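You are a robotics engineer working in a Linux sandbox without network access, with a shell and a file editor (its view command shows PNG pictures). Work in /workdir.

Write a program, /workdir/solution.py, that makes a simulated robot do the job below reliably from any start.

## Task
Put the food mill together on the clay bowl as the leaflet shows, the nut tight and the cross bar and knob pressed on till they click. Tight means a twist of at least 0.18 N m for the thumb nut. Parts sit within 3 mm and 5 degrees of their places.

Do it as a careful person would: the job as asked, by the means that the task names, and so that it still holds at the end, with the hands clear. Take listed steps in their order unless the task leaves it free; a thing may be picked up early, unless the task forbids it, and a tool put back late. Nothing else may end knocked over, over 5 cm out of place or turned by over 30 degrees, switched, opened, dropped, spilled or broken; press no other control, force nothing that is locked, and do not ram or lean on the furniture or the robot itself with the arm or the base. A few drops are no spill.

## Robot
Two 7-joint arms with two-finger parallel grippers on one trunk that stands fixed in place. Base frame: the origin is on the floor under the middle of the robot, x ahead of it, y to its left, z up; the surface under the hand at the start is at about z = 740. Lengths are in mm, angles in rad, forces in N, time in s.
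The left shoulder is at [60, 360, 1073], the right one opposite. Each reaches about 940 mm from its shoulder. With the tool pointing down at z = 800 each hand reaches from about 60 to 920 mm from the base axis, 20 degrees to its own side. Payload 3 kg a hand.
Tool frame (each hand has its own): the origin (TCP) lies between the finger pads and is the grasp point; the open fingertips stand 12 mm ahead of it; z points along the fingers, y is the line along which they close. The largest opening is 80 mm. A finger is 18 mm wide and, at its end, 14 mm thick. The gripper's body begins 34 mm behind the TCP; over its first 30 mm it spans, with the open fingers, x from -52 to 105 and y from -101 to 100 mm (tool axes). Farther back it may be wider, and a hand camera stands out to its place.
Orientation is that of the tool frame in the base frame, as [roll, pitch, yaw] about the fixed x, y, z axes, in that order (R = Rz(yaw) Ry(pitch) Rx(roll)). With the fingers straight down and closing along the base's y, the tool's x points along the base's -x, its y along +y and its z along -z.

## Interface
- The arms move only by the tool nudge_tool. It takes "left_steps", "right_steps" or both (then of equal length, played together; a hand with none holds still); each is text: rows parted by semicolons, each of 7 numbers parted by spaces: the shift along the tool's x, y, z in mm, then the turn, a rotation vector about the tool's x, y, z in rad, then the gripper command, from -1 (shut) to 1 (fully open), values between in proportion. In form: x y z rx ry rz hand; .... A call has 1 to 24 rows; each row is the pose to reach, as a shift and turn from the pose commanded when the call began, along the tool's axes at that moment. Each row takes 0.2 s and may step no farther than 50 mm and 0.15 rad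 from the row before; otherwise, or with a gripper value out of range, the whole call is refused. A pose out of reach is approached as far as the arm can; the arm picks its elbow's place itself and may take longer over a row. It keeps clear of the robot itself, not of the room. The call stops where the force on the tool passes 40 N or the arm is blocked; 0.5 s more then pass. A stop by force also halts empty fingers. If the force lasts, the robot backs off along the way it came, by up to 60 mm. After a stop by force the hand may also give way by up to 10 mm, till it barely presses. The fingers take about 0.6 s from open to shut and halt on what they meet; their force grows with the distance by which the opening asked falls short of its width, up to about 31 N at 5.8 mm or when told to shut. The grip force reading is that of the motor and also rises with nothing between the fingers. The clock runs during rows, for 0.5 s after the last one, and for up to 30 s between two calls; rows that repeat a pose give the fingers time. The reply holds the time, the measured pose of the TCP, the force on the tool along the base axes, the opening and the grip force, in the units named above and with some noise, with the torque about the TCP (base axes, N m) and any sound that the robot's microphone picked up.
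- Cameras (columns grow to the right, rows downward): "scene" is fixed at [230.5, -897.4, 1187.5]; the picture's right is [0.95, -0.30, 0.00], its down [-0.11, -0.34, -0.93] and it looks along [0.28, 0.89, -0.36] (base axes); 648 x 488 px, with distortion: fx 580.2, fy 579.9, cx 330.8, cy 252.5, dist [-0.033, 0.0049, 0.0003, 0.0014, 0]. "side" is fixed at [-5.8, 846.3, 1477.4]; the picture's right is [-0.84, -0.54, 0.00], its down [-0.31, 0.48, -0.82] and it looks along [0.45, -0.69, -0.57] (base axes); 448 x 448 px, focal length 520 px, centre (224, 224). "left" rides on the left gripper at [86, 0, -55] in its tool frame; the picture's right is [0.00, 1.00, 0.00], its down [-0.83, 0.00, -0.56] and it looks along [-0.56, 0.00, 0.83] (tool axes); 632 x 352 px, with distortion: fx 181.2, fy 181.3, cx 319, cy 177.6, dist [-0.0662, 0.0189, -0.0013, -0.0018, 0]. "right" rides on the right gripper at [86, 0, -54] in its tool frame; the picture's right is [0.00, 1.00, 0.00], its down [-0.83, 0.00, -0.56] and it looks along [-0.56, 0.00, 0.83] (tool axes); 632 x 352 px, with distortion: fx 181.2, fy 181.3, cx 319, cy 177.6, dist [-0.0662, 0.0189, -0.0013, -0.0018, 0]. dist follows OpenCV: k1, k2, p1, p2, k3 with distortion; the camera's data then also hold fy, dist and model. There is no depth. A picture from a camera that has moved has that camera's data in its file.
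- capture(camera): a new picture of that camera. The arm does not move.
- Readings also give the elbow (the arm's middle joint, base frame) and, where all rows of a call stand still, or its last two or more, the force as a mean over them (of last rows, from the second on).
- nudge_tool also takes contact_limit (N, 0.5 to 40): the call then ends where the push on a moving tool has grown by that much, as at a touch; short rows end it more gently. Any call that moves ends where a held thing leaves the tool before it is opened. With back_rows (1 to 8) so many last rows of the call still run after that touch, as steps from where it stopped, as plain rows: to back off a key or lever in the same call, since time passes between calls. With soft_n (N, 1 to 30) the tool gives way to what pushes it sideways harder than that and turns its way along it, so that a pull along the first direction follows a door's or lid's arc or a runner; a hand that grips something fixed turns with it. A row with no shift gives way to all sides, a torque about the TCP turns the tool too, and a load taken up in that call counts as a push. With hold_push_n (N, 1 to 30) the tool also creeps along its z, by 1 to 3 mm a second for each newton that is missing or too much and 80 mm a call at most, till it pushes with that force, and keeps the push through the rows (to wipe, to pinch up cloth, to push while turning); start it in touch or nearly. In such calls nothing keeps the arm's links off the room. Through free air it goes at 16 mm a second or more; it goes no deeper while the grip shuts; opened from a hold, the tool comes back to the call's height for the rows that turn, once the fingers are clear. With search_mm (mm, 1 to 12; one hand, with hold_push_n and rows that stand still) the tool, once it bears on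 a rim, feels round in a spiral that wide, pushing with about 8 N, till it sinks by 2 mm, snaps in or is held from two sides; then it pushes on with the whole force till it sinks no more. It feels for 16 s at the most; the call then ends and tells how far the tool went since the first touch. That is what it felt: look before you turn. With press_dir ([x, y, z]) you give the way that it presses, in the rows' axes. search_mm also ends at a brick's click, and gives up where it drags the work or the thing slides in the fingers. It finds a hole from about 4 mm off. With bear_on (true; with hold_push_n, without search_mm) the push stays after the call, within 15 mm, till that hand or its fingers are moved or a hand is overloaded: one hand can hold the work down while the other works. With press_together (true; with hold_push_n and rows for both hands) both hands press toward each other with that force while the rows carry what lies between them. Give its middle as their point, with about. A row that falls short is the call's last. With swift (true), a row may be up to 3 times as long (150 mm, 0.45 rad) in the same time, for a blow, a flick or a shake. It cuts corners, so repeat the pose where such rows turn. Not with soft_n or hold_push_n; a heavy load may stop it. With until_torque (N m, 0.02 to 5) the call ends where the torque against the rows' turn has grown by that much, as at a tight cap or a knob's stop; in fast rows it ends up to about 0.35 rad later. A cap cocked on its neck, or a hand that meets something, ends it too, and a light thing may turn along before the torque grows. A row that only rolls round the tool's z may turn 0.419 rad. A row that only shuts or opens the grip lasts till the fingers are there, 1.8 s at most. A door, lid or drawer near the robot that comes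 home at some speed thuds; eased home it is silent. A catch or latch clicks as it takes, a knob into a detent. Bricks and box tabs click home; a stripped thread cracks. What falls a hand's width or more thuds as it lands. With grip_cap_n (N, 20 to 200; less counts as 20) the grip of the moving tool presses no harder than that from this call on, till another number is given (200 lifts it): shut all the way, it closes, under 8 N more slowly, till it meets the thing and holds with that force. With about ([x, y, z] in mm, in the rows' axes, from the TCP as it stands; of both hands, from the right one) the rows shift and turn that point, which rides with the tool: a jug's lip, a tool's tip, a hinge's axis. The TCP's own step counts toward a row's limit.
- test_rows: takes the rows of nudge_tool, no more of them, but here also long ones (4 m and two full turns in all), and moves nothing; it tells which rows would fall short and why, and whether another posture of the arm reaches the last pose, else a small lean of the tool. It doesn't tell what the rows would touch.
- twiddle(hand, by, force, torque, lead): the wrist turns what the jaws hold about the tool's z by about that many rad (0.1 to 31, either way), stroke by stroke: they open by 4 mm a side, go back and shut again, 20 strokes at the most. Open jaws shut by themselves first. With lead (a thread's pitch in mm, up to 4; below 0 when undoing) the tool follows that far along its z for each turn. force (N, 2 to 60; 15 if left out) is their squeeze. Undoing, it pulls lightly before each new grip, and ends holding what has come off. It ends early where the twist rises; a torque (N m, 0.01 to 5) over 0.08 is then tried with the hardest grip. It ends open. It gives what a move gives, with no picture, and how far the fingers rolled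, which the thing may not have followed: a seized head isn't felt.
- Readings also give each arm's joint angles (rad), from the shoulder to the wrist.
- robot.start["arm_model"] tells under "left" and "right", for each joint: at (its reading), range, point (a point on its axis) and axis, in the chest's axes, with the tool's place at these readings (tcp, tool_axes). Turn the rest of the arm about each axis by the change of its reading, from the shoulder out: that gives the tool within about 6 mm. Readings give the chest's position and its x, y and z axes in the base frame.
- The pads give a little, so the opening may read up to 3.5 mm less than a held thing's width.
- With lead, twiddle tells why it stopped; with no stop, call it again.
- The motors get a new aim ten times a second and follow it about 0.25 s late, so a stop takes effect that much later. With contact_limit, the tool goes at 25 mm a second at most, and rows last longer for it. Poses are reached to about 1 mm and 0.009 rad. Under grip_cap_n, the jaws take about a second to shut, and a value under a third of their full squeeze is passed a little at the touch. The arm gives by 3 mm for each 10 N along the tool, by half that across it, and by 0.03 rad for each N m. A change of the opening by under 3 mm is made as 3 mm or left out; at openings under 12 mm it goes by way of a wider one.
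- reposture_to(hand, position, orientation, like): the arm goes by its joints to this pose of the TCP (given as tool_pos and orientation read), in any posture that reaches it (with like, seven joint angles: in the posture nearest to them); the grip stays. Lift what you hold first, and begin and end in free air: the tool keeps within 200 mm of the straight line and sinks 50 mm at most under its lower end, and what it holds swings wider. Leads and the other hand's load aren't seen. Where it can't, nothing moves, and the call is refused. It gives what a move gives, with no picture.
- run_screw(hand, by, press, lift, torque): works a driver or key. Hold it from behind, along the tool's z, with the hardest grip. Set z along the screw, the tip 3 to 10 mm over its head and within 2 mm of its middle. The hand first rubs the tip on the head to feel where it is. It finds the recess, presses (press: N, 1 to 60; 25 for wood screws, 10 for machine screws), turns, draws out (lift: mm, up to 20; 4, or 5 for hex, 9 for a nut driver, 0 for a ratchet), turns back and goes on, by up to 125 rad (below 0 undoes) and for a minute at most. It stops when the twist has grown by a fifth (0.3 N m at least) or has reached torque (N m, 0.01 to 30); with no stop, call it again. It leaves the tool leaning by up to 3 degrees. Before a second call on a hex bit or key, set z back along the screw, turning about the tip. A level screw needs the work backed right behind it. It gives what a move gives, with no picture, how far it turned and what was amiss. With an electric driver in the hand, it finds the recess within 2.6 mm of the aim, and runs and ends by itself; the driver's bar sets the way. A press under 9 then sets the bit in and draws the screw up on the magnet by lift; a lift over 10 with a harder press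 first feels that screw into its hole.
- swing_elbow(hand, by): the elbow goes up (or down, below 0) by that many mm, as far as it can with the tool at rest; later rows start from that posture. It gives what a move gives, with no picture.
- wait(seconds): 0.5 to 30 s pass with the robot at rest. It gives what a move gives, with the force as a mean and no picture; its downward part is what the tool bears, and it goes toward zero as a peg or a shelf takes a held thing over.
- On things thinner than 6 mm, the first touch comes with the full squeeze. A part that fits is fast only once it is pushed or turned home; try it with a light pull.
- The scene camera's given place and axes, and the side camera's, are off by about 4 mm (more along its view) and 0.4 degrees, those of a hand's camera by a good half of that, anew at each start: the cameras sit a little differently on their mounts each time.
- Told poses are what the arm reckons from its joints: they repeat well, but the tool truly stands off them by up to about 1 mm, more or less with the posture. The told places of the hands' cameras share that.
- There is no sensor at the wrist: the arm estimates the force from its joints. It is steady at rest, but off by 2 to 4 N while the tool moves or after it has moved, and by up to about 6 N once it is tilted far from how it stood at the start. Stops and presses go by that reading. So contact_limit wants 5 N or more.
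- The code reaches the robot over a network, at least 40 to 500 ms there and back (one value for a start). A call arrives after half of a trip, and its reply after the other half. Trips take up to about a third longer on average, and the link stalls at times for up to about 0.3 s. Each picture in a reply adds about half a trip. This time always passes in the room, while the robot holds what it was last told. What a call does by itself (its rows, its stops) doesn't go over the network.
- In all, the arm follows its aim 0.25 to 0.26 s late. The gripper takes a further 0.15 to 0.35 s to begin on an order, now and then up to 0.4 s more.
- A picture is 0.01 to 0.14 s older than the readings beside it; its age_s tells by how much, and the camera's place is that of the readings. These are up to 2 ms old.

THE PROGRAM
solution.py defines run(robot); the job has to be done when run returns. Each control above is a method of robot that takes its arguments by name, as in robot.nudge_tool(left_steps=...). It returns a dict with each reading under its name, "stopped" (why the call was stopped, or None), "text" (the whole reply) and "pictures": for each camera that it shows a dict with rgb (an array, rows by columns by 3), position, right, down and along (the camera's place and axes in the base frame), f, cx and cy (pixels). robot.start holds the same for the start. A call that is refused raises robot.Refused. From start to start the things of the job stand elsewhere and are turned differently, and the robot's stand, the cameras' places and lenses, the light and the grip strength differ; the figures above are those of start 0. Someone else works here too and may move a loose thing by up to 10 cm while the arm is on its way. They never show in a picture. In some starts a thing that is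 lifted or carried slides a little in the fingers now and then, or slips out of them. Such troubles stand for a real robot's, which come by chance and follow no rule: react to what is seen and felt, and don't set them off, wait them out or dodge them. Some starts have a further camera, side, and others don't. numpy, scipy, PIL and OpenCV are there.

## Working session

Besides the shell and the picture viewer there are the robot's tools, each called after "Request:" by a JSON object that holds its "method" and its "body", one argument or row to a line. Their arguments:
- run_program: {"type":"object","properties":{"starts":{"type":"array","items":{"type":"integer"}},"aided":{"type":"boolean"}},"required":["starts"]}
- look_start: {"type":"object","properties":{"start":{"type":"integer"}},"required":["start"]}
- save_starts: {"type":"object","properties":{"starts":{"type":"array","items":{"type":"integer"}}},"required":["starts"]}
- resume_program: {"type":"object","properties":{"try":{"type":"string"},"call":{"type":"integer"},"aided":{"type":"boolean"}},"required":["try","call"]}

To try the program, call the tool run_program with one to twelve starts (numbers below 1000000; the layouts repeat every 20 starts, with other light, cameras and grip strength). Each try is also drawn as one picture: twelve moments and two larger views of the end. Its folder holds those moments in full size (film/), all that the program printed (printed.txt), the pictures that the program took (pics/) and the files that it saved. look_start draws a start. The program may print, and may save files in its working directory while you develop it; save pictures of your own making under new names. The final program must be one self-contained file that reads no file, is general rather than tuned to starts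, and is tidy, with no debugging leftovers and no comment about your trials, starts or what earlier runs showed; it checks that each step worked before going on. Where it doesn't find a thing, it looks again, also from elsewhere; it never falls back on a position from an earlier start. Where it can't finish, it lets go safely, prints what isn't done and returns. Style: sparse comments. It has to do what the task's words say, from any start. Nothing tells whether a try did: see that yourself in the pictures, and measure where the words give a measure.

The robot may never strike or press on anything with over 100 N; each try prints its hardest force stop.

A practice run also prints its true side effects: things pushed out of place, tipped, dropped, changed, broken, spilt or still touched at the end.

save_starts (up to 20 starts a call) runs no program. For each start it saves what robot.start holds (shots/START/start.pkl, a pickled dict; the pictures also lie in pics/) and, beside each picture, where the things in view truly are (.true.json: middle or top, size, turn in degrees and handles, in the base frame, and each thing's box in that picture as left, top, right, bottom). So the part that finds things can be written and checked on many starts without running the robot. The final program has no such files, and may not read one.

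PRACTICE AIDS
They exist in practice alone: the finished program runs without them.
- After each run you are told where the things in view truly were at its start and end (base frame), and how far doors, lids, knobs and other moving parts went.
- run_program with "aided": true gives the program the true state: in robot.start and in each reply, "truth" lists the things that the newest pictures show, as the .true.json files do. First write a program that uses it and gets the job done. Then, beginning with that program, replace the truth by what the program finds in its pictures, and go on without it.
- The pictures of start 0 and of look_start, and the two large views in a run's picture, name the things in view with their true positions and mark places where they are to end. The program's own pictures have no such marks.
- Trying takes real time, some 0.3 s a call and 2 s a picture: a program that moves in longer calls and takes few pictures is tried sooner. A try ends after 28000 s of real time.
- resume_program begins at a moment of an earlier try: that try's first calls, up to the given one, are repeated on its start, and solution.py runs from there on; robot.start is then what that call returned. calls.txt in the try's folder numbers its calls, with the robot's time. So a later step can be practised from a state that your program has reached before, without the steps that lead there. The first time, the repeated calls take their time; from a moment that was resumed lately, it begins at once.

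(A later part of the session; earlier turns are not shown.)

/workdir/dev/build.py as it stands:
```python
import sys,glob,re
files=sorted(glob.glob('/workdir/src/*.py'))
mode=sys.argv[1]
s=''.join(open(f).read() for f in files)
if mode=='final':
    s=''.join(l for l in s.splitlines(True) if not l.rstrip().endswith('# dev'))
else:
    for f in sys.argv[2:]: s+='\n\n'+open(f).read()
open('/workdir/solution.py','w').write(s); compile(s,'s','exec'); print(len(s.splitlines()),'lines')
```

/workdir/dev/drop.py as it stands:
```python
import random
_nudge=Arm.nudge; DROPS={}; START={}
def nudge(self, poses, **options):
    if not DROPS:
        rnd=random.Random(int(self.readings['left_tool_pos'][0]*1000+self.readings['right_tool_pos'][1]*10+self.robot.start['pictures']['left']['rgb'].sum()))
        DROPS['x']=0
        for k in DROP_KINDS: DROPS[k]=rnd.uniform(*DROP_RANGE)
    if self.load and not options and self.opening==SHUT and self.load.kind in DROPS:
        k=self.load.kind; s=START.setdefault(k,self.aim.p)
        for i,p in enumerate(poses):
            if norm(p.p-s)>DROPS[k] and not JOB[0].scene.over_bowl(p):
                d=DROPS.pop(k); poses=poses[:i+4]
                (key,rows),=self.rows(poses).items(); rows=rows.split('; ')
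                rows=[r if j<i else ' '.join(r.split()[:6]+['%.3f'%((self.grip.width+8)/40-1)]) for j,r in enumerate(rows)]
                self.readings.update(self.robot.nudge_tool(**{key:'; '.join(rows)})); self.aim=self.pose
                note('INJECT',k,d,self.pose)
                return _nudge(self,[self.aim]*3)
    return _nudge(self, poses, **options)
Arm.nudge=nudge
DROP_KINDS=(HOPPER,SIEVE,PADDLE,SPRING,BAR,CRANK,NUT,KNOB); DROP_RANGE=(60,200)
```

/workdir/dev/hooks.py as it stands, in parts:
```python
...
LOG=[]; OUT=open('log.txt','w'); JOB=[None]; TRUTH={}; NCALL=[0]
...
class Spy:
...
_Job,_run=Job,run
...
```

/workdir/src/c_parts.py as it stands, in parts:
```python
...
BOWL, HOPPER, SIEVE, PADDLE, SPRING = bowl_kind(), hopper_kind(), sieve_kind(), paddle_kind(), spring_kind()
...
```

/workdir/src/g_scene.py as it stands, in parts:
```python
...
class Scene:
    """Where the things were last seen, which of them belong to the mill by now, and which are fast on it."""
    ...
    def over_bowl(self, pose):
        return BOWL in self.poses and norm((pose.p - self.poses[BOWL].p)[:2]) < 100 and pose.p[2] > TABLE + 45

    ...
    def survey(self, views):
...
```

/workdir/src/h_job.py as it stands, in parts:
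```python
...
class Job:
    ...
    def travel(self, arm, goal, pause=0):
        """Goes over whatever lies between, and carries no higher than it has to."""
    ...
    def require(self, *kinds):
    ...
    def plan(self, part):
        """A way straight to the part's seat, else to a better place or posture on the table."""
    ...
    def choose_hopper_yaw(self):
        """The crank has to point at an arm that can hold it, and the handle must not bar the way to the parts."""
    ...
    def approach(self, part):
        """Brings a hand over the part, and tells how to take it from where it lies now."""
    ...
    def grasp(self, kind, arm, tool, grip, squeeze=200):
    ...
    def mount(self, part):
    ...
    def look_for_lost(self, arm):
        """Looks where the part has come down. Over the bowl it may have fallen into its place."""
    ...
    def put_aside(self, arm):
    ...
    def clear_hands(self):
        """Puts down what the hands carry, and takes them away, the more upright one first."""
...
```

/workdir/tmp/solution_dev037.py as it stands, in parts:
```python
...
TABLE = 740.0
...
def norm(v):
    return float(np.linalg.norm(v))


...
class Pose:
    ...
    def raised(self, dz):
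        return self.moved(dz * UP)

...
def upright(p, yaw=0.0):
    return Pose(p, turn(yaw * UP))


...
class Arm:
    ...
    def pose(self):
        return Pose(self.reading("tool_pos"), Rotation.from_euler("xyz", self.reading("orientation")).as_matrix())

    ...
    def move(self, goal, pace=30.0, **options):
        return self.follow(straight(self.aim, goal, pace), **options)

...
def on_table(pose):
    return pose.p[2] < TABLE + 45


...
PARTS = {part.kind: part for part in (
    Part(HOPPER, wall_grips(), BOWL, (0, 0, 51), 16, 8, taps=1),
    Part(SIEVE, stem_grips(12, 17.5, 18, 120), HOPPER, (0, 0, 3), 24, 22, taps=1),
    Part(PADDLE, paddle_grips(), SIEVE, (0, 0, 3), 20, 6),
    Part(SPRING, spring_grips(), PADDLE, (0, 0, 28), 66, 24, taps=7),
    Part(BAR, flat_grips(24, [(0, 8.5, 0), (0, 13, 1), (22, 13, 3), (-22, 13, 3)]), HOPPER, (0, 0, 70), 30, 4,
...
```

View /workdir/runs/041_start65/film.png

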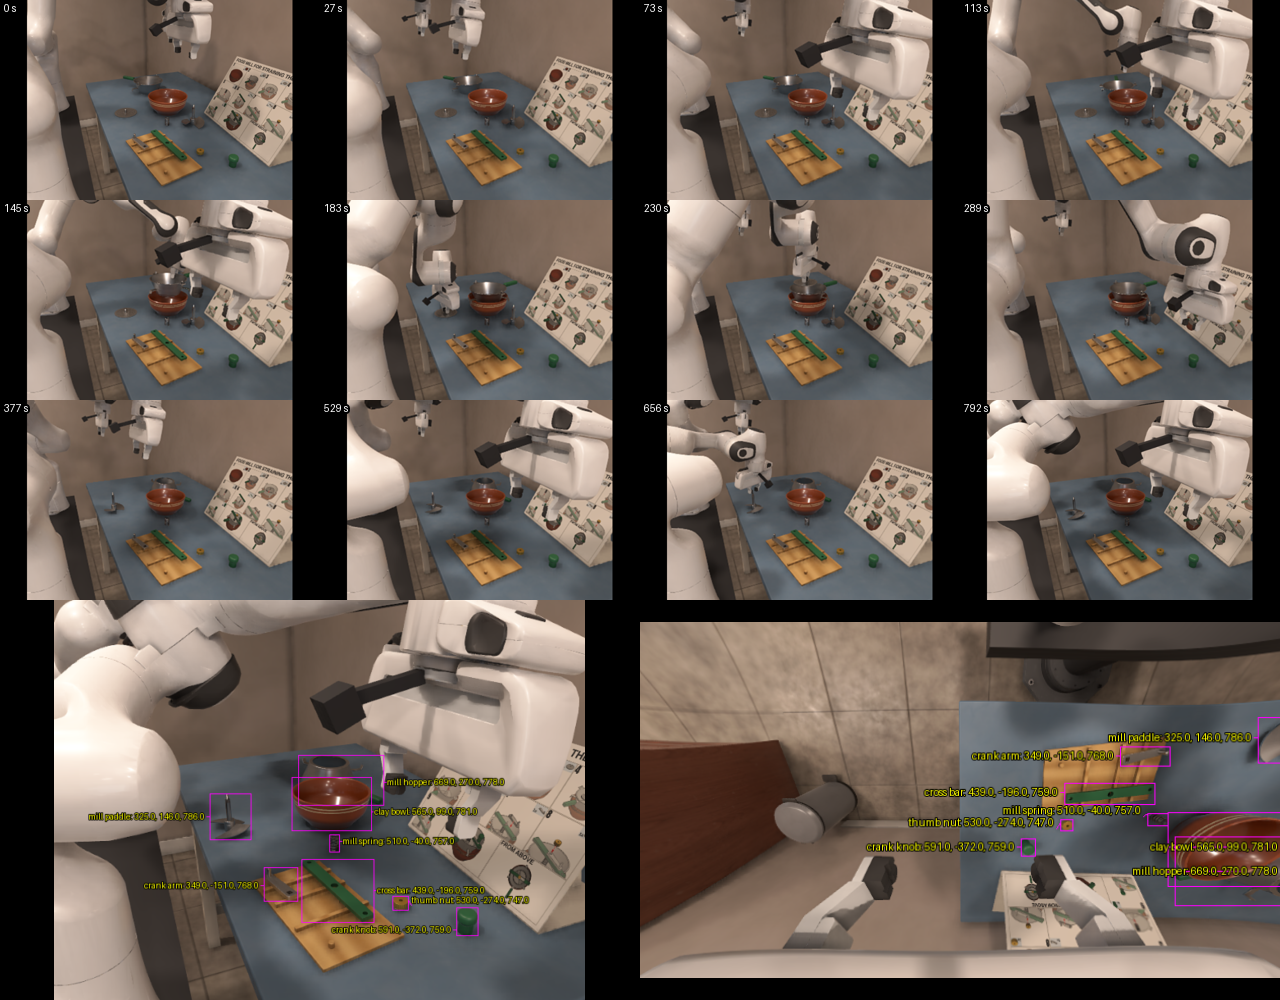

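```bash
cd /workdir && grep -v '^      \.' runs/041_start66/log.txt | grep -v "search" | cut -c1-230 | sed -n '/INJECT bar/,$p' | head -60
```

```text
 684.1 #317 INJECT bar 116.75 (601.7 -132.9 899.2 y98.7 t0.2,0.3)  TRUE(541.0 -214.0 755 y-85 t0)
 685.8 #318 TROUBLE the bar slipped out of the fingers 
 685.8 #318 SLIP bar (601.5 -133.2 885.8 y98.7 t0.2,0.3)  TRUE(541.0 -214.0 755 y-85 t0)
 699.0 #326 options bar 12 [[6.20 right] [6.50 right]] 
 715.9 #337 grasp bar (608.5 -199.7 752.8 y104.1 t0.5,0.1)  TRUE(603.0 -177.0 740 y-76 t180)
 730.0 #346 hold bar (-22.6 0.0 12.5 y0.0 t0.0,-0.0) [0.67 (-22.7 -0.1 12.6 y0.1 t-0.1,0.1)] [0.71 (-23.4 -0.2 12.9 y0.1 t-0.2,0.0)] 
 730.0 #346 mill hopper 0.66 (638.3 16.6 791.1 y105.2 t0.1,0.0)  TRUE(637.9 18.0 791 y105 t0)
 730.0 #346 refine paddle 0.65 (639.3 16.2 797.0 y-74.5 t-0.0,-0.1)  TRUE(639.0 17.0 797 y105 t0)
 730.0 #346 seat bar (638.8 16.4 861.1 y105.2 t0.0,0.0) (644.7 -5.5 873.7 y105.3 t-0.1,0.1)  TRUE(640.0 18.0 909 y-75 t179)
 740.8 #351 down bar [0.00 0.00 0.00] -0.03  TRUE(640.0 18.0 909 y-75 t179)
 743.1 #352 press 14  (644.2 -4.7 873.6 y105.3 t0.0,0.1) 
 745.9 #353 press 18  (644.3 -4.7 873.5 y105.3 t0.0,0.1) 
 748.9 #354 press 22  (644.3 -4.7 873.4 y105.4 t-0.1,0.1) 
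 752.2 #355 press 26  (644.5 -4.6 873.3 y105.3 t-0.1,0.1) 
 755.7 #356 press 30  (644.5 -4.8 873.2 y105.3 t-0.1,0.1) 
 755.7 #356 TROUBLE the bar did not click 
 763.1 #359 hold bar (-22.6 -0.1 12.6 y0.1 t0.0,0.1) [0.75 (-23.1 -0.1 12.8 y0.1 t0.4,0.1)] [0.71 (-23.6 -0.2 13.0 y0.1 t0.2,-1.1)] 
 820.9 #385 mill hopper 0.49 (636.8 17.6 791.1 y105.3 t-0.1,0.0)  TRUE(637.9 18.0 791 y105 t0)
 820.9 #385 options bar 74 [[3.50 left] [3.60 left]] 
 864.5 #396 grasp bar (475.5 211.4 753.4 y-120.2 t-0.0,-0.2)  TRUE(475.0 212.0 775 y-120 t180)
 878.7 #405 hold bar (-0.1 0.0 12.9 y180.0 t-0.1,-0.0) [0.73 (-0.9 0.0 13.7 y179.9 t-0.6,-0.2)] [0.72 (-1.8 0.2 14.4 y179.9 t-0.2,-0.1)] 
 878.7 #405 mill hopper 0.77 (638.7 18.3 791.6 y105.1 t0.0,-0.2)  TRUE(637.9 18.0 791 y105 t0)
 878.7 #405 refine paddle 0.73 (639.5 18.5 797.6 y-74.8 t-0.0,-0.1)  TRUE(639.0 18.0 797 y105 t0)
 878.7 #405 seat bar (639.1 18.4 861.6 y105.1 t0.0,0.0) (638.8 19.1 875.3 y-75.0 t-0.0,-0.6)  TRUE(636.0 17.0 909 y-74 t180)
 888.5 #409 down bar [0.00 0.00 0.00] -0.46  TRUE(636.0 17.0 909 y-74 t180)
 890.7 #410 press 14  (639.4 19.0 874.8 y-75.3 t-0.1,-0.4) 
 893.2 #411 press 18  (639.5 18.9 874.8 y-75.3 t-0.1,-0.6) 
 896.2 #412 press 22  (639.6 18.8 874.7 y-75.3 t-0.1,-0.6) 
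 899.5 #413 press 26  (639.8 18.6 874.6 y-75.3 t-0.1,-0.6) 
 903.1 #414 press 30  (639.6 18.8 874.5 y-75.3 t-0.1,-0.6) 
 903.1 #414 TROUBLE the bar did not click 
 913.5 #418 hold bar (-0.7 0.0 13.7 y179.9 t0.0,-0.2) [0.68 (-0.6 0.1 13.4 y-179.8 t-0.2,-0.2)] [0.69 (-2.2 0.1 14.2 y-179.8 t0.1,-0.2)] 
 976.9 #445 mill hopper 0.50 (637.6 18.4 791.5 y104.9 t-0.2,-0.1)  TRUE(638.9 18.0 791 y105 t0)
 976.9 #445 options bar 69 [[3.80 left] [3.80 left]] 
1010.4 #455 grasp bar (475.2 212.2 753.2 y-0.5 t0.2,-0.0)  TRUE(476.0 212.0 740 y180 t180)
1025.9 #464 hold bar (-0.1 0.0 12.8 y0.0 t-0.2,-0.0) [0.73 (-0.5 -0.0 13.0 y0.1 t-0.0,-0.1)] [0.74 (-1.7 -0.0 13.8 y0.0 t0.4,-1.3)] 
1025.9 #464 mill hopper 0.75 (639.4 18.7 792.3 y104.6 t-0.1,-0.0)  TRUE(638.9 18.0 791 y105 t0)
1025.9 #464 refine paddle 0.71 (640.1 19.2 798.3 y-75.1 t-0.0,-0.1)  TRUE(640.0 18.0 797 y105 t0)
1025.9 #464 seat bar (639.7 19.0 862.3 y-75.4 t0.0,0.0) (639.6 19.4 875.3 y-75.3 t-0.2,0.1)  TRUE(637.0 18.0 909 y105 t180)
1036.3 #469 down bar [0.00 0.00 0.00] 8.92  TRUE(637.0 18.0 909 y105 t180)
1039.7 #471 down bar [1.20 0.00 0.00] 4.82  TRUE(637.0 18.0 909 y105 t180)
1042.8 #473 down bar [0.60 1.04 0.00] -0.28  TRUE(637.0 18.0 909 y105 t180)
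1045.0 #474 press 14  (640.0 20.5 874.3 y-76.0 t-0.4,-0.3) 
1047.5 #475 press 18  (640.0 20.5 874.3 y-76.1 t-0.4,-0.1) 
1050.1 #476 press 22  (640.3 20.4 874.2 y-76.1 t-0.4,-0.1) 
1053.2 #477 press 26  (640.5 20.2 874.1 y-76.1 t-0.4,-0.1) 
1056.7 #478 press 30  (640.5 20.0 874.0 y-76.0 t-0.4,-0.1) 
1056.7 #478 TROUBLE the bar did not click 
1066.0 #482 hold bar (-0.5 -0.0 13.0 y0.1 t-0.1,-0.1) [0.82 (-0.6 0.0 12.6 y0.4 t-0.1,-0.2)] [0.84 (-0.6 -0.1 12.5 y0.4 t-0.1,-1.4)] 
1119.1 #507 mill hopper 0.51 (638.3 19.9 791.5 y104.0 t-0.1,-0.1)  TRUE(639.8 19.7 791 y104 t0)
1119.1 #507 options bar 68 [[3.70 left] [3.80 right]] 
1166.6 #519 grasp bar (475.8 210.0 753.1 y-179.9 t-0.2,-0.2)  TRUE(475.0 211.0 774 y180 t180)
1184.1 #529 hold bar (-0.3 0.0 12.8 y180.0 t0.0,-0.0) [0.74 (-0.3 -0.0 12.9 y-179.9 t0.0,-0.2)] [0.75 (-1.7 -0.0 13.7 y180.0 t0.4,-1.1)] 
1184.1 #529 mill hopper 0.75 (640.2 20.3 792.2 y103.7 t-0.0,-0.1)  TRUE(639.8 19.7 791 y104 t0)
1184.1 #529 refine paddle 0.69 (640.9 20.8 798.2 y-75.7 t-0.0,-0.1)  TRUE(641.0 20.0 797 y104 t0)
1184.1 #529 seat bar (640.5 20.5 862.2 y103.7 t0.0,0.0) (640.4 20.8 875.1 y-76.2 t-0.2,-0.0)  TRUE(638.0 21.0 909 y-76 t180)
1193.9 #533 down bar [0.00 0.00 0.00] -0.49  TRUE(638.0 21.0 909 y-76 t180)
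1196.1 #534 press 14  (640.2 20.2 874.6 y-76.3 t-0.2,-0.2) 
1198.6 #535 press 18  (640.2 20.2 874.5 y-76.3 t-0.2,-0.2) 
1201.4 #536 press 22  (640.4 20.1 874.4 y-76.3 t-0.3,-0.2) 
```

```bash
cd /workdir && grep -v '^      \.' runs/041_start67/log.txt | cut -c1-200 | sed -n '/INJECT bar/,$p' | head -30; echo; grep -v '^      \.' runs/041_start68/log.txt | cut -c1-200 | sed -n '/INJECT nut/,$p' | head -30
```

```text
 552.9 #287 INJECT bar 85.64 (666.7 -149.2 851.9 y-93.4 t0.8,11.5)  TRUE(614.0 -241.0 755 y-88 t0)
 554.6 #288 TROUBLE the bar slipped out of the fingers 
 554.6 #288 SLIP bar (666.4 -149.7 841.9 y86.6 t0.1,0.1)  TRUE(614.0 -241.0 755 y-88 t0)
 565.6 #295 search bar 1.20 (670.5 -173.9 740.2 y92.6 t0.4,0.0)  TRUE(673.0 -174.0 740 y-87 t0)
 565.6 #295 options bar 0 [] 
 565.6 #295 TROUBLE there is no way to take the bar 
 619.8 #319 mill hopper 0.48 (765.9 61.2 792.9 y-105.1 t0.2,0.1)  TRUE(768.1 62.0 791 y-105 t0)
 619.8 #319 search board 1.04 (573.2 -262.8 739.9 y-87.9 t-0.0,-0.9)  TRUE(575.0 -262.0 740 y-88 t0)
 619.8 #319 search leaflet 1.18 (961.3 -303.6 741.1 y-85.5 t0.0,0.4)  TRUE(964.0 -299.0 740 y-85 t0)
 619.8 #319 search bar 1.06 (671.4 -174.0 740.3 y93.0 t0.3,-0.2)  TRUE(673.0 -174.0 740 y-87 t0)
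 619.8 #319 search knob 1.02 (776.2 -354.8 739.8 y0.0 t-0.3,0.1)  TRUE(777.0 -354.0 740 y-71 t0)
 619.8 #319 search nut 0.82 (793.7 -232.8 739.8 y0.0 t-0.0,-0.0)  TRUE(795.0 -233.0 740 y22 t0)
 619.8 #319 search crank 0.90 (456.3 -187.3 743.0 y39.3 t-10.7,3.9)  TRUE(454.8 -186.2 740 y39 t7)
 619.8 #319 options bar 0 [] 
 619.8 #319 TROUBLE there is no way to take the bar 
 680.1 #339 mill hopper 0.47 (765.9 61.1 793.4 y-105.1 t0.2,0.2)  TRUE(768.1 62.0 791 y-105 t0)
 680.1 #339 search board 1.02 (573.3 -262.8 739.7 y-87.9 t-0.0,-0.8)  TRUE(575.0 -262.0 740 y-88 t0)
 680.1 #339 search leaflet 1.17 (961.4 -303.8 740.9 y-85.5 t0.0,0.4)  TRUE(964.0 -299.0 740 y-85 t0)
 680.1 #339 search bar 1.07 (671.5 -173.9 739.9 y93.1 t0.3,-0.4)  TRUE(673.0 -174.0 740 y-87 t0)
 680.1 #339 search knob 1.04 (776.8 -354.7 739.3 y0.0 t-0.4,0.1)  TRUE(777.0 -354.0 740 y-71 t0)
 680.1 #339 search nut 0.81 (794.3 -232.7 739.2 y0.0 t0.0,-0.0)  TRUE(795.0 -233.0 740 y22 t0)
 680.1 #339 search crank 0.89 (455.8 -187.1 743.0 y39.4 t-9.5,1.2)  TRUE(454.8 -186.2 740 y39 t7)
 680.1 #339 options bar 0 [] 
 680.1 #339 TROUBLE there is no way to take the bar 
 746.3 #359 mill hopper 0.49 (765.9 60.8 793.4 y-105.1 t0.1,0.1)  TRUE(768.1 62.0 791 y-105 t0)
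 746.3 #359 search board 1.04 (572.8 -263.0 739.8 y-88.0 t-0.1,-0.8)  TRUE(575.0 -262.0 740 y-88 t0)
 746.3 #359 search leaflet 1.17 (961.7 -303.6 741.2 y-85.5 t0.1,0.4)  TRUE(964.0 -299.0 740 y-85 t0)
 746.3 #359 search bar 1.08 (671.1 -174.3 740.5 y93.1 t0.3,-0.4)  TRUE(673.0 -174.0 740 y-87 t0)
 746.3 #359 search knob 1.03 (775.4 -355.1 740.6 y0.0 t-0.1,0.0)  TRUE(777.0 -354.0 740 y-71 t0)
 746.3 #359 search nut 0.84 (793.4 -232.7 739.5 y0.0 t0.0,-0.0)  TRUE(795.0 -233.0 740 y22 t0)

 740.8 #381 INJECT nut 197.66 (474.5 -137.5 838.2 y-120.1 t-0.1,0.0)  TRUE(342.0 -286.0 740 y-114 t0)
 742.6 #382 TROUBLE the nut slipped out of the fingers 
 742.6 #382 SLIP nut (474.5 -137.5 824.6 y44.9 t-0.1,0.0)  TRUE(342.0 -286.0 740 y-114 t0)
 755.5 #389 search nut 1.11 (459.1 -106.9 742.2 y0.0 t-0.1,0.0)  TRUE(459.0 -107.0 747 y121 t180)
 755.5 #389 options nut 0 [] 
 755.5 #389 TROUBLE there is no way to take the nut 
 814.7 #413 mill hopper 0.49 (578.7 38.7 790.9 y89.8 t-0.1,-0.5)  TRUE(580.5 38.0 791 y90 t0)
 814.7 #413 search board 1.13 (448.7 -235.9 738.4 y-90.0 t0.1,-0.2)  TRUE(450.0 -235.0 740 y-90 t0)
 814.7 #413 search leaflet 1.06 (815.0 -329.3 740.9 y-91.7 t-0.2,0.1)  TRUE(817.0 -329.0 740 y-92 t0)
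 814.7 #413 search knob 1.04 (568.1 -314.9 740.0 y0.0 t-0.1,0.2)  TRUE(570.0 -314.0 740 y-135 t0)
 814.7 #413 search nut 0.87 (457.3 -108.4 742.1 y-0.0 t-0.1,0.1)  TRUE(459.0 -107.0 747 y121 t180)
 814.7 #413 options nut 0 [] 
 814.7 #413 TROUBLE there is no way to take the nut 
 882.0 #433 mill hopper 0.51 (578.9 38.8 790.9 y89.9 t-0.0,-0.6)  TRUE(580.5 38.0 791 y90 t0)
 882.0 #433 search board 1.12 (448.7 -236.0 738.7 y-89.9 t0.1,-0.2)  TRUE(450.0 -235.0 740 y-90 t0)
 882.0 #433 search leaflet 1.09 (815.1 -329.3 740.8 y-91.7 t-0.3,0.1)  TRUE(817.0 -329.0 740 y-92 t0)
 882.0 #433 search knob 1.06 (568.2 -315.0 740.1 y0.0 t-0.1,0.1)  TRUE(570.0 -314.0 740 y-135 t0)
 882.0 #433 search nut 0.83 (457.0 -108.6 742.2 y-0.0 t-0.1,0.2)  TRUE(459.0 -107.0 747 y121 t180)
 882.0 #433 options nut 0 [] 
 882.0 #433 TROUBLE there is no way to take the nut 
 950.4 #453 mill hopper 0.51 (578.9 38.7 790.9 y89.9 t-0.1,-0.5)  TRUE(580.5 38.0 791 y90 t0)
 950.4 #453 search board 1.11 (448.5 -236.1 738.4 y-89.8 t-0.0,-0.2)  TRUE(450.0 -235.0 740 y-90 t0)
 950.4 #453 search leaflet 1.06 (814.9 -329.4 740.8 y-91.7 t-0.3,0.1)  TRUE(817.0 -329.0 740 y-92 t0)
 950.4 #453 search knob 1.02 (568.1 -315.0 740.2 y-0.0 t0.1,0.0)  TRUE(570.0 -314.0 740 y-135 t0)
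 950.4 #453 search nut 0.84 (457.2 -108.3 742.3 y-0.0 t-0.1,0.3)  TRUE(459.0 -107.0 747 y121 t180)
 950.4 #453 options nut 0 [] 
 950.4 #453 TROUBLE there is no way to take the nut 
```

```bash
cd /workdir
cat > dev/land.py <<'EOF'
FAKE=[]; _cloud=Scene.cloud
def cloud(self, near=None, without=(), poses=None):
    return np.vstack([_cloud(self,near,without,poses)]+FAKE)
DROP_RANGE=(45,190)
def run(robot):
    job=JOB[0]=_Job(Spy(robot)); sc=job.scene; F=open('x.txt','w')
    try:
        job.require(BOWL,HOPPER); sc.hopper_yaw=job.choose_hopper_yaw()
        mill={BOWL: upright(sc.poses[BOWL].p, sc.hopper_yaw)}
        for kind,part in PARTS.items(): mill[kind]=mill[part.base]@part.seat
        order=list(PARTS); Scene.cloud=cloud
        Scene.seats=lambda self,part:[mill[part.kind]@upright((0,0,0),2*math.pi*k/part.kind.turns) for k in range(part.kind.turns)]
        for kind in reversed(order):
            part=PARTS[kind]; FAKE[:]=[mill[k](k.bulk) for k in order[:order.index(kind)]]
            try:
                _,arm,tool,grip,goal=job.approach(part)
                job.grasp(kind,arm,tool,grip); arm.load=part; arm.move(arm.aim.raised(25),6)
                top=np.vstack(FAKE+[mill[BOWL](BOWL.bulk)])[:,2].max()
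                job.travel(arm,(goal@arm.held.inv).raised(35 if on_table(goal) else max(part.lead,top-goal.p[2])+26))
                print(kind.name,'not dropped',file=F,flush=True); job.put_aside(arm)
            except Slip:
                arm=[a for a in job.arms if a.lost][0]; z=(arm.pose@arm.held).p[2]-TABLE; n0=NCALL[0]
                sc.poses[kind]=arm.pose@arm.held
                if sc.over_bowl(sc.poses[kind]): print(kind.name,'over bowl',file=F,flush=True); break
                job.look_for_lost(arm)
                if kind not in sc.poses: job.survey()
                t=TRUTH[kind.name]
                try: o=job.plan(part); p='plan %.1f %s'%(o.cost,'relay' if on_table(o.goal) else 'direct')
                except (Trouble,KeyError) as e: p='NOPLAN'
                LOG.append(dict(tag='landed',kind=kind.name,n0=n0,n=NCALL[0],truth=dict(TRUTH),poses={k.name:(v.p,v.R) for k,v in sc.poses.items()},table=sc.table,yaw=sc.hopper_yaw))
                print('%-6s from %3.0f | tilt %3s z %s r %.0f |'%(kind.name,z,t['tilt'],[int(v) for v in t['foot_top_z']],norm(np.array(t['centre'][:2])-mill[BOWL].p[:2])),
                      ('seen tilt %.0f d %.0f'%(math.degrees(sc.poses[kind].tilt),norm(sc.poses[kind](kind.middle)-t['centre'])) if kind in sc.poses else 'NOT FOUND'),p,file=F,flush=True)
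            except Trouble as e:
                print(kind.name,'trouble',e,file=F,flush=True); job.clear_hands()
    finally:
        pickle.dump(LOG+[dict(tag='cal',arms={a.name:(a.mount.p,a.bias,a.tint) for a in job.arms})],open('log.pkl','wb'))
EOF
python3 dev/build.py dev dev/hooks.py dev/drop.py dev/land.py; df -h /workdir | tail -1; du -sh runs; cat src/d_vision.py
```

```text
2000 lines
/dev/vda        252G  7.1G   75G   9% /
5.5G	runs


# ---------------------------------------------------------------- pictures

MOUNT = Pose([85.65, 0, -54.55], Rotation.from_euler("xyz", [-34.22, 0, 90], degrees=True).as_matrix())
TINTS = {"table": (0, 0), "steel": (0.31, -0.02), "green": (0.09, 0.36), "brass": (1.05, 0.22),
         "wood": (0.85, 0.07), "clay": (1.3, -0.12)}
COLOURS = [*TINTS, "coil"]


def chroma(rgb):
    red, green, blue = np.moveaxis(np.log(cv2.GaussianBlur(rgb.astype(np.float32), (0, 0), 0.7) + 6), 2, 0)
    return np.dstack([red - blue, green - (red + blue) / 2])


def camera_pose(picture):
    axes = np.array([picture["right"], picture["down"], picture["along"]]).T
    return Pose(picture["position"], Rotation.from_matrix(axes).as_matrix())


def sample(image, uv, how=cv2.INTER_LINEAR):
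    return cv2.remap(image, np.asarray(uv, np.float32), None, how)


def slopes(image):
    return cv2.Scharr(image, -1, 1, 0) / 32, cv2.Scharr(image, -1, 0, 1) / 32


class View:
    """One picture of a hand camera."""

    def __init__(self, picture, tool, mount, gap, table_tint):
        self.rgb, self.tool, self.mount, self.gap = picture["rgb"].astype(np.float32), tool, mount, gap
        self.pose = tool @ mount
        self.focal = vec(picture["f"], picture.get("fy", picture["f"]))
        self.centre = vec(picture["cx"], picture["cy"])
        self.dist = picture.get("dist", np.zeros(5))
        smooth = cv2.GaussianBlur(self.rgb, (0, 0), 0.7)
        self.slopes = slopes(smooth)
        tint = chroma(self.rgb) - table_tint
        misfit = np.dstack([((tint - t) ** 2 * (1, 6)).sum(2) for t in TINTS.values()]).astype(np.float32)
        likeness = np.exp((misfit.min(2, keepdims=True) - misfit) / 0.04)
        shares = likeness / likeness.sum(2, keepdims=True)
        sparkle = np.sqrt(np.abs(cv2.cornerMinEigenVal(np.log(smooth.mean(2) + 20), 3, 3)))
        self.colours = np.dstack([shares, np.clip(sparkle / 0.04 - 0.4, 0, 1) * (0.3 + 0.7 * shares[..., 1])])
        self.clear = self.past_the_hand()

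    def past_the_hand(self):
        clear = np.ones(self.rgb.shape[:2], np.uint8)
        clear[:3] = clear[:, :3] = clear[:, -3:] = 0
        clear[round(self.pixels(self.mount.inv([20, 0, -33]))[1]):] = 0
        for side in (-1, 1):
            for joint in (((0, 15, 12), (0, 17, -7)), ((7, 17, -7), (13, 27, -22)), ((11, 27, -22), (11, 27, -40))):
                corners = [(x, side * (self.gap / 2 + y), z) for x in (-10, 10) for *ys, z in joint for y in ys]
                cv2.fillConvexPoly(clear, cv2.convexHull(np.int32(self.pixels(self.mount.inv(corners)).round())), 0)
        return cv2.erode(clear, np.ones((3, 3))).astype(np.float32)

    def from_tool(self, tool):
        """The same picture in a frame in which the tool has this pose."""
        view = copy.copy(self)
        view.pose = tool @ self.mount
        return view

    def without(self, points):
        """The same picture, blind round the points."""
        view, points = copy.copy(self), self.pose.inv(points)
        view.clear = self.clear.copy()
        for uv, depth in zip(np.int32(self.pixels(points).round()).tolist(), points[:, 2]):
            cv2.circle(view.clear, uv, round(2 + 4 * self.focal[0] / max(depth, 15)), 0, -1)
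        return view

    def silhouettes(self):
        """The same picture with no edges but those between the table and other things."""
        view, table = copy.copy(self), cv2.GaussianBlur(np.dstack([100 * self.colours[..., 0]] * 3), (0, 0), 0.7)
        view.slopes = slopes(table)
        return view

    def pixels(self, points):
        depth = np.maximum(points[..., 2], 1)
        x, y = np.clip(points[..., 0] / depth, -3, 3), np.clip(points[..., 1] / depth, -3, 3)
        k1, k2, p1, p2 = self.dist[:4]
        r2 = x * x + y * y
        swell = 1 + k1 * r2 + k2 * r2 * r2
        bent = x * swell + 2 * p1 * x * y + p2 * (r2 + 2 * x * x), y * swell + p1 * (r2 + 2 * y * y) + 2 * p2 * x * y
        return self.centre + self.focal * np.stack(bent, -1)

    def project(self, points):
        return self.pixels(self.pose.inv(points))

    def sees(self, points):
        return sample(self.clear, self.project(points)[None])[0] > 0.9

    def contrast(self, colour, points):
        """The share of the colour within the points' outline, less its share just outside."""
        uv = self.project(points)
        hull = cv2.convexHull(np.int32((16 * uv.clip(-500, 1500)).round()))
        zones = np.zeros(self.clear.shape, np.uint8)
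        for zone, width in ((2, round(8 + 1200 / max(norm(points[0] - self.pose.p), 60))), (0, 3)):
            cv2.polylines(zones, [hull], True, zone, width, shift=4)
        zones = cv2.fillConvexPoly(zones, hull, 1, shift=4) * self.clear
        share = self.colours[..., COLOURS.index(colour)]
        inside, outside = share[zones == 1], share[zones == 2]
        return inside.mean() - outside.mean() if min(len(inside), len(outside)) > 20 else 0.0

    def find_edges(self, uv, normals, reach):
        """For each pixel, the way along its normal to the best edge nearby, and that edge's strength."""
        steps = np.arange(-reach - 0.5, reach + 0.51, 0.5)
        gx, gy = (sample(g, uv[:, None] + steps[:, None] * normals[:, None], cv2.INTER_CUBIC) for g in self.slopes)
        nx, ny = normals.T[:, :, None, None]
        across = np.linalg.norm(gx * nx + gy * ny, axis=2)
        clean = np.maximum(across - 1.5 * np.linalg.norm(gx * ny - gy * nx, axis=2), 0)
        peak = (across[:, 1:-1] >= across[:, :-2]) & (across[:, 1:-1] > across[:, 2:])
        merit = peak * np.sqrt(clean[:, 1:-1]) * np.exp(-(steps[1:-1] / reach) ** 2)
        row, best = np.arange(len(uv)), merit.argmax(1) + 1
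        before, at, after = (across[row, best + k] for k in (-1, 0, 1))
        offset = steps[best] + np.clip(0.25 * (before - after) / np.minimum(before - 2 * at + after, -1e-6), -1, 1)
        return offset, np.clip((clean[row, best] - 1.5) / 5, 0, 1) * (merit.max(1) > 0)


def calibrate(views):
    """The camera's true place on the hand, from where the dark pads of the open fingers show."""
    edges = (((8.2, 49.9, -4.2), (8.2, 49.8, 9.1), (0, 1, 0)), ((7, 48.9, -5.15), (-8.3, 48.9, -5.15), (0, 1, 0)),
             ((-9.3, 43, -5.15), (-9.3, 48, -5.15), (-1, 0, 0)), ((8.2, 42, 10.15), (8.2, 48.5, 10.15), (0, 0, 1)))
    outside, inside = (np.vstack([(np.linspace(a, b, 8) + k * vec(*out)) * (1, side, 1)
                                  for a, b, out in edges for side in (-1, 1)]) for k in (0.5, -0.5))
    grey = cv2.GaussianBlur(np.mean([view.rgb.mean(2) for view in views], 0), (0, 0), 0.6)
    shift = np.zeros(3)
    for step in (1, 0.2, 0.05):
        shifts = shift + step * np.mgrid[-8:9, -8:9, -8:9].reshape(3, -1).T
        light, dark = (sample(grey, views[0].pixels(MOUNT.inv(points - shifts[:, None])), cv2.INTER_CUBIC)
                       for points in (outside, inside))
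        shift = shifts[np.sqrt(np.maximum(light - dark, 0)).sum(1).argmax()]
    return MOUNT.moved(shift)


def matches(shape, pose, view, others, reach):
    """Pairs the shape's edges with the picture's: offsets, strengths and their change with the pose."""
    points, tangents, shown = shape.edges(pose.inv(view.pose.p))
    points, tangents = pose(points[shown]), tangents[shown] @ pose.R.T
    shown = view.sees(points) if len(points) else np.zeros(0, bool)
    for other, where in others:
        shown &= ~other.hides(where.inv(points), where.inv(view.pose.p))
    if shown.sum() < 4:
        return np.zeros(0), np.zeros(0), np.zeros((0, 6))
    points, tangents = points[shown], tangents[shown]
    uv = view.project(points)
    slope = np.stack([view.project(points + 0.01 * axis) - uv for axis in np.eye(3)], -1) / 0.01
    along = unit(np.einsum("nij,nj->ni", slope, tangents))
    normals = np.c_[along[:, 1], -along[:, 0]]
    change = np.einsum("ni,nij->nj", normals, slope)
    return *view.find_edges(uv, normals, reach), np.c_[change, np.cross(points - pose.p, change)]


def fit(shape, guess, views, slack, others=(), reaches=(6, 6, 4, 3, 2, 2, 1.5)):
    """Moves the shape onto the pictures' edges, held to the guess by the slack in x, y, z and the three turns.

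    Returns its support, the share of the shape's edges that the pictures bear out, and the pose.
    """
    pose, hold = guess, np.diag(1 / np.maximum(slack, 1e-4) ** 2)
    for reach in reaches:
        offset, strength, change = map(np.concatenate, zip(*(matches(shape, pose, v, others, reach) for v in views)))
        if len(offset) < 12:
            return 0.0, guess
        away = np.r_[pose.p - guess.p, rotvec(pose.R @ guess.R.T)]
        step = np.zeros(6)
        for _ in range(3):
            weight = 0.7 * strength / (1 + ((offset - change @ step) / (reach / 4)) ** 2)
            step = np.linalg.solve(change.T @ (change * weight[:, None]) + hold,
                                   change.T @ (offset * weight) - hold @ away)
        pose = pose.moved(step[:3], step[3:])
    return float(np.mean(np.sqrt(strength) * np.exp(-((offset - change @ step) / 0.8) ** 2))), pose


class Chart:
    """What several views show of a patch of the table, in level layers."""

    CELL, RIM = 2.0, 130

    def __init__(self, views, low, high):
        self.views, self.low, self.layers = views, vec(*low), {}
        self.size = tuple(8 * np.ceil((vec(*high) - self.low) / self.CELL / 8).astype(int))

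    def places(self, cells):
        return self.low + self.CELL * np.asarray(cells, float)

    def layer(self, z):
        """The share of each colour, then the strength of edges as cosine and sine of twice their direction."""
        z = 4 * round(z / 4)
        if z not in self.layers:
            coarse = self.places(np.moveaxis(np.mgrid[:self.size[0]:8, :self.size[1]:8], 0, 2) + 3.5)
            points = np.dstack([coarse, np.full(coarse.shape[:2], z)])
            total, weights = 0, 1e-3
            for view in self.views:
                ray = view.pose.p - points
                nearness = (ray[..., 2] / np.linalg.norm(ray, axis=2)) ** 4
                grid = cv2.resize(np.dstack([view.project(points), nearness]).astype(np.float32), self.size[::-1])
                uv = np.ascontiguousarray(grid[..., :2])
                weight = (grid[..., 2] * sample(view.clear, uv))[..., None]
                gx, gy = (cv2.Sobel(sample(view.rgb, uv), -1, *d, scale=1 / 8) for d in ((0, 1), (1, 0)))
                xx, yy, xy = (cv2.transform(g, np.ones((1, 3))) for g in (gx * gx, gy * gy, gx * gy))
                edges = np.dstack([yy - xx, -2 * xy]) / (xx + yy + 40)[..., None]
                total = total + weight * np.dstack([sample(view.colours, uv), edges])
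                weights = weights + weight
            self.layers[z] = np.moveaxis(cv2.GaussianBlur(total / weights, (0, 0), 0.6), 2, 0).astype(np.float16)
        return self.layers[z]

    def cover(self, points, margin):
        """The cells that lie within the margin of the points' outline."""
        cells = np.int32(((points[:, :2] - self.low) / self.CELL).round())[:, ::-1]
        hull = cv2.convexHull(np.ascontiguousarray(cells))
        mask = cv2.fillConvexPoly(np.zeros(self.size, np.uint8), hull, 1)
        return cv2.polylines(mask, [hull], True, 1, max(1, round(2 * margin / self.CELL))) > 0

    def search(self, kind, rest, allowed, height=0, count=3):
        """The likeliest poses of a thing that lies as in the rest pose, turned and shifted on the level."""
        rows, columns = np.nonzero(allowed)
        if not len(rows):
            return []
        corner, size = np.array([rows.min(), columns.min()]), (np.ptp(rows) + 1, np.ptp(columns) + 1)
        padded = functools.cache(lambda z, channel: np.pad(self.layer(z)[channel].astype(np.float32), self.RIM))
        colour = COLOURS.index(kind.colour)
        points, tangents, spots, halo = kind.template(rest)
        best, best_yaw = np.full(size, -1, np.float32), np.zeros(size, np.float32)
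        for yaw in kind.yaws(rest):
            spin = upright((0, 0, 0), yaw)
            twice = 2 * (np.arctan2(tangents[:, 1], tangents[:, 0]) + yaw)
            terms = ((points, -2, kind.crisp * np.cos(twice)), (points, -1, kind.crisp * np.sin(twice)),
                     (spots, colour, np.full(len(spots), 0.6)), (halo, colour, np.full(len(halo), -0.6)))
            score = np.zeros(size, np.float32)
            for where, channel, weights in terms:
                cells = (self.RIM + corner + spin(where)[:, :2] / self.CELL).round().astype(int)
                for (i, j), z, weight in zip(cells, where[:, 2] + height, weights / len(where)):
                    cv2.scaleAdd(padded(4 * round(z / 4), channel)[i:i + size[0], j:j + size[1]], weight, score, score)
            best_yaw[score > best] = yaw
            best = np.maximum(best, score)
        best[~allowed[corner[0]:, corner[1]:][:size[0], :size[1]]] = -1
        peaks = np.argwhere((best == ndimage.maximum_filter(best, 9)) & (best > 0.1))
        peaks = sorted(map(tuple, peaks), key=lambda cell: -best[cell])[:count]
        return [(float(best[c]), upright((*self.places(corner + c), height), best_yaw[c]) @ rest) for c in peaks]

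    def table_top(self):
        labels, count = ndimage.label(self.layer(TABLE)[0] > 0.7)
        largest = labels == 1 + np.argmax(np.bincount(labels.ravel(), minlength=2)[1:])
        return self.cover(self.places(np.argwhere(largest)), 1) if count else largest


def standout(colour, points, views):
    return np.mean([view.contrast(colour, points) for view in views])


def judge(kind, guess, views, slack, others=(), reaches=(6, 6, 4, 3, 2, 2, 1.5)):
    """Fits the thing, and rates the result by its edges and by its colour against that of its surroundings."""
    support, pose = fit(kind.shape, guess, views, slack, others, reaches)
    return kind.crisp * support + (1.5 - kind.crisp) * standout(kind.colour, pose(kind.patch), views), pose


def nearest_views(views, point, count=5):
    return sorted((v for v in views if v.sees(point[None])[0]), key=lambda v: norm(v.pose.p - point))[:count] or views


def find(kind, chart, allowed, board=None, last=None):
    """The best rated pose of the thing in the allowed cells. A leaning or fallen pose has to fit clearly better."""
    on_board = beside_board = allowed
    if board is not None and len(kind.heights) > 1:
        on_board = allowed & chart.cover(board(BOARD.patch), 4)
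        beside_board = allowed & ~chart.cover(board(BOARD.patch * 0.95), 1)

    def likely(rest):
        guesses = [guess for height in kind.heights
                   for _, guess in chart.search(kind, rest, on_board if height else beside_board, height, 2)]
        if kind in (BOARD, CRANK) or (kind is NUT and kind.posture(rest) == LYING):
            guesses += [Pose(guess(kind.middle)) @ upright((0, 0, 0), math.pi) @ Pose(-guess(kind.middle)) @ guess
                        for guess in guesses]
        return guesses

    def rated(guess, slack, handicap):
        rating, pose = judge(kind, guess, nearest_views(chart.views, guess(kind.middle)), slack)
        return rating - handicap - 0.03 * np.clip(abs(kind.hover(pose)) - 1, 0, 3), rating, pose

    guesses = [guess for rest in kind.rests for guess in likely(rest)] + [last] * (last is not None)
    found = [rated(guess, kind.slack, 0.06 * (guess.tilt > 0.04)) for guess in guesses]
    if kind not in (BOWL, BOARD, LEAFLET, SPRING):
        found += [rated(guess, (5, 5, 5, 0.15, 0.15, 0.1), 0.06 + 0.06 * (guess.tilt > 0.6)) for guess in guesses]
    return max(found, key=first, default=(0, 0.0, None))[1:]
```

Request:
{"method": "run_program", "body": {
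  "starts": [70,71,72,73,74],
  "aided": true
}}

```text
start 70: the program ran to its end; ended at 430 s after 222 calls; force stops 0; side effects: none; picture: runs/042_start70/film.png
truly, at the start (base frame, mm): clay bowl middle [608.0, 219.0, 781.0], turned 160.0 degrees; mill hopper middle [661.0, 596.0, 780.0], turned -129.0 degrees; sieve disc middle [371.0, 322.0, 750.0], turned 18.0 degrees; mill paddle middle [642.0, -134.0, 786.0], turned 9.0 degrees; mill spring middle [648.0, 26.0, 757.0], turned 27.0 degrees; crank arm middle [399.0, 132.0, 753.0], turned 48.0 degrees; cross bar middle [410.0, -41.0, 759.0], turned -88.0 degrees; thumb nut middle [413.0, -261.0, 747.0], turned 59.0 degrees; crank knob middle [533.0, -77.0, 759.0], turned 14.0 degrees; instruction leaflet middle [820.0, -130.0, 873.0], turned -90.0 degrees; wide drying board middle [370.0, -62.0, 748.0], turned -88.0 degrees
truly, at the end (base frame, mm): clay bowl middle [608.0, 219.0, 781.0], turned 160.0 degrees; mill hopper middle [652.0, 425.0, 780.0], turned -120.0 degrees; sieve disc middle [371.0, 321.0, 750.0], turned 18.0 degrees; mill paddle middle [678.0, 24.0, 786.0], turned -62.0 degrees; mill spring middle [612.0, 81.0, 750.0], turned -102.0 degrees; crank arm middle [399.0, 132.0, 753.0], turned 48.0 degrees; cross bar middle [413.0, -49.0, 759.0], turned -89.0 degrees; thumb nut middle [413.0, -263.0, 747.0], turned 59.0 degrees; crank knob middle [535.0, -77.0, 759.0], turned 13.0 degrees

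start 71: the program ran to its end; ended at 400 s after 221 calls; force stops 0; side effects: none; picture: runs/042_start71/film.png
truly, at the start (base frame, mm): clay bowl middle [509.0, 87.0, 781.0], turned -96.0 degrees; mill hopper middle [672.0, 412.0, 780.0], turned 144.0 degrees; sieve disc middle [402.0, 306.0, 750.0], turned 14.0 degrees; mill paddle middle [578.0, -96.0, 786.0], turned -96.0 degrees; mill spring middle [456.0, -378.0, 757.0], turned 62.0 degrees; crank arm middle [272.0, -86.0, 753.0], turned -87.0 degrees; cross bar middle [437.0, -152.0, 759.0], turned -87.0 degrees; thumb nut middle [363.0, -416.0, 747.0], turned -45.0 degrees; crank knob middle [573.0, -192.0, 759.0], turned -104.0 degrees; instruction leaflet middle [806.0, -145.0, 873.0], turned -83.0 degrees; wide drying board middle [398.0, -174.0, 748.0], turned -87.0 degrees
truly, at the end (base frame, mm): clay bowl middle [509.0, 87.0, 781.0], turned -96.0 degrees; mill hopper middle [618.0, 349.0, 780.0], turned -154.0 degrees; sieve disc middle [403.0, 307.0, 750.0], turned 14.0 degrees; mill paddle middle [577.0, -94.0, 786.0], turned -95.0 degrees; mill spring middle [457.0, -377.0, 757.0], turned 62.0 degrees; crank arm middle [274.0, -81.0, 753.0], turned -85.0 degrees; cross bar middle [438.0, -152.0, 759.0], turned -87.0 degrees; thumb nut middle [427.0, -414.0, 752.0], turned -109.0 degrees; crank knob middle [572.0, -182.0, 759.0], turned -105.0 degrees

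start 72: the program ran to its end; ended at 524 s after 254 calls; force stops 0; side effects: none; picture: runs/042_start72/film.png
truly, at the start (base frame, mm): clay bowl middle [550.0, 130.0, 781.0], turned -90.0 degrees; mill hopper middle [672.0, 424.0, 780.0], turned -138.0 degrees; sieve disc middle [413.0, 368.0, 750.0], turned -81.0 degrees; mill paddle middle [623.0, -78.0, 786.0], turned -6.0 degrees; mill spring middle [640.0, -292.0, 757.0], turned 54.0 degrees; crank arm middle [368.0, -17.0, 760.0], turned 44.0 degrees; cross bar middle [478.0, -118.0, 759.0], turned -91.0 degrees; thumb nut middle [561.0, -283.0, 747.0], turned 71.0 degrees; crank knob middle [672.0, -192.0, 759.0], turned 61.0 degrees; wide drying board middle [438.0, -138.0, 748.0], turned -91.0 degrees; instruction leaflet middle [839.0, -238.0, 873.0], turned -81.0 degrees
truly, at the end (base frame, mm): clay bowl middle [550.0, 130.0, 781.0], turned -90.0 degrees; mill hopper middle [676.0, 420.0, 780.0], turned -145.0 degrees; sieve disc middle [495.0, 278.0, 750.0], turned -122.0 degrees; mill paddle middle [669.0, -133.0, 762.0], turned 69.0 degrees; mill spring middle [643.0, -218.0, 757.0], turned 32.0 degrees; crank arm middle [367.0, -16.0, 760.0], turned 45.0 degrees; cross bar middle [526.0, -38.0, 788.0], turned -85.0 degrees; thumb nut middle [562.0, -283.0, 747.0], turned 67.0 degrees; crank knob middle [673.0, -192.0, 759.0], turned 61.0 degrees

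start 73: the program ran to its end; ended at 506 s after 216 calls; force stops 0; side effects: none; picture: runs/042_start73/film.png
truly, at the start (base frame, mm): clay bowl middle [673.0, 138.0, 781.0], turned -90.0 degrees; mill hopper middle [738.0, 450.0, 780.0], turned 57.0 degrees; sieve disc middle [441.0, 266.0, 750.0], turned 76.0 degrees; mill paddle middle [622.0, -67.0, 786.0], turned -87.0 degrees; mill spring middle [724.0, -124.0, 757.0], turned 51.0 degrees; crank arm middle [395.0, -107.0, 768.0], turned -67.0 degrees; cross bar middle [474.0, -90.0, 759.0], turned -88.0 degrees; thumb nut middle [300.0, -196.0, 747.0], turned -129.0 degrees; crank knob middle [603.0, -191.0, 759.0], turned -28.0 degrees; wide drying board middle [434.0, -112.0, 748.0], turned -88.0 degrees
truly, at the end (base frame, mm): clay bowl middle [675.0, 137.0, 781.0], turned -87.0 degrees; mill hopper middle [614.0, 135.0, 832.0], turned -83.0 degrees; sieve disc middle [441.0, 267.0, 750.0], turned 76.0 degrees; mill paddle middle [705.0, -14.0, 786.0], turned 23.0 degrees; mill spring middle [702.0, -107.0, 750.0], turned 44.0 degrees; crank arm middle [393.0, -106.0, 768.0], turned -68.0 degrees; cross bar middle [491.0, -94.0, 759.0], turned -91.0 degrees; thumb nut middle [305.0, -196.0, 747.0], turned -129.0 degrees; crank knob middle [605.0, -193.0, 759.0], turned -28.0 degrees; wide drying board middle [434.0, -112.0, 748.0], turned -88.0 degrees

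start 74: the program ran to its end; ended at 263 s after 136 calls; force stops 0; side effects: none; picture: runs/042_start74/film.png
truly, at the start (base frame, mm): clay bowl middle [456.0, -5.0, 781.0], turned -178.0 degrees; mill hopper middle [669.0, 332.0, 780.0], turned 46.0 degrees; sieve disc middle [379.0, 180.0, 750.0], turned 112.0 degrees; mill paddle middle [661.0, 7.0, 786.0], turned -146.0 degrees; mill spring middle [370.0, -154.0, 764.0], turned -176.0 degrees; crank arm middle [431.0, -292.0, 767.0], turned -122.0 degrees; cross bar middle [487.0, -243.0, 759.0], turned -88.0 degrees; thumb nut middle [647.0, -218.0, 747.0], turned 158.0 degrees; crank knob middle [537.0, -501.0, 759.0], turned 25.0 degrees; wide drying board middle [447.0, -264.0, 748.0], turned -88.0 degrees
truly, at the end (base frame, mm): clay bowl middle [456.0, -5.0, 781.0], turned -178.0 degrees; mill hopper middle [669.0, 332.0, 780.0], turned 46.0 degrees; sieve disc middle [379.0, 180.0, 750.0], turned 112.0 degrees; mill paddle middle [661.0, 7.0, 786.0], turned -146.0 degrees; mill spring middle [397.0, -116.0, 757.0], turned 171.0 degrees; crank arm middle [431.0, -291.0, 767.0], turned -122.0 degrees; cross bar middle [491.0, -243.0, 759.0], turned -93.0 degrees; thumb nut middle [649.0, -218.0, 747.0], turned 158.0 degrees; crank knob middle [544.0, -517.0, 755.0], turned 25.0 degrees; wide drying board middle [447.0, -264.0, 748.0], turned -88.0 degrees
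```

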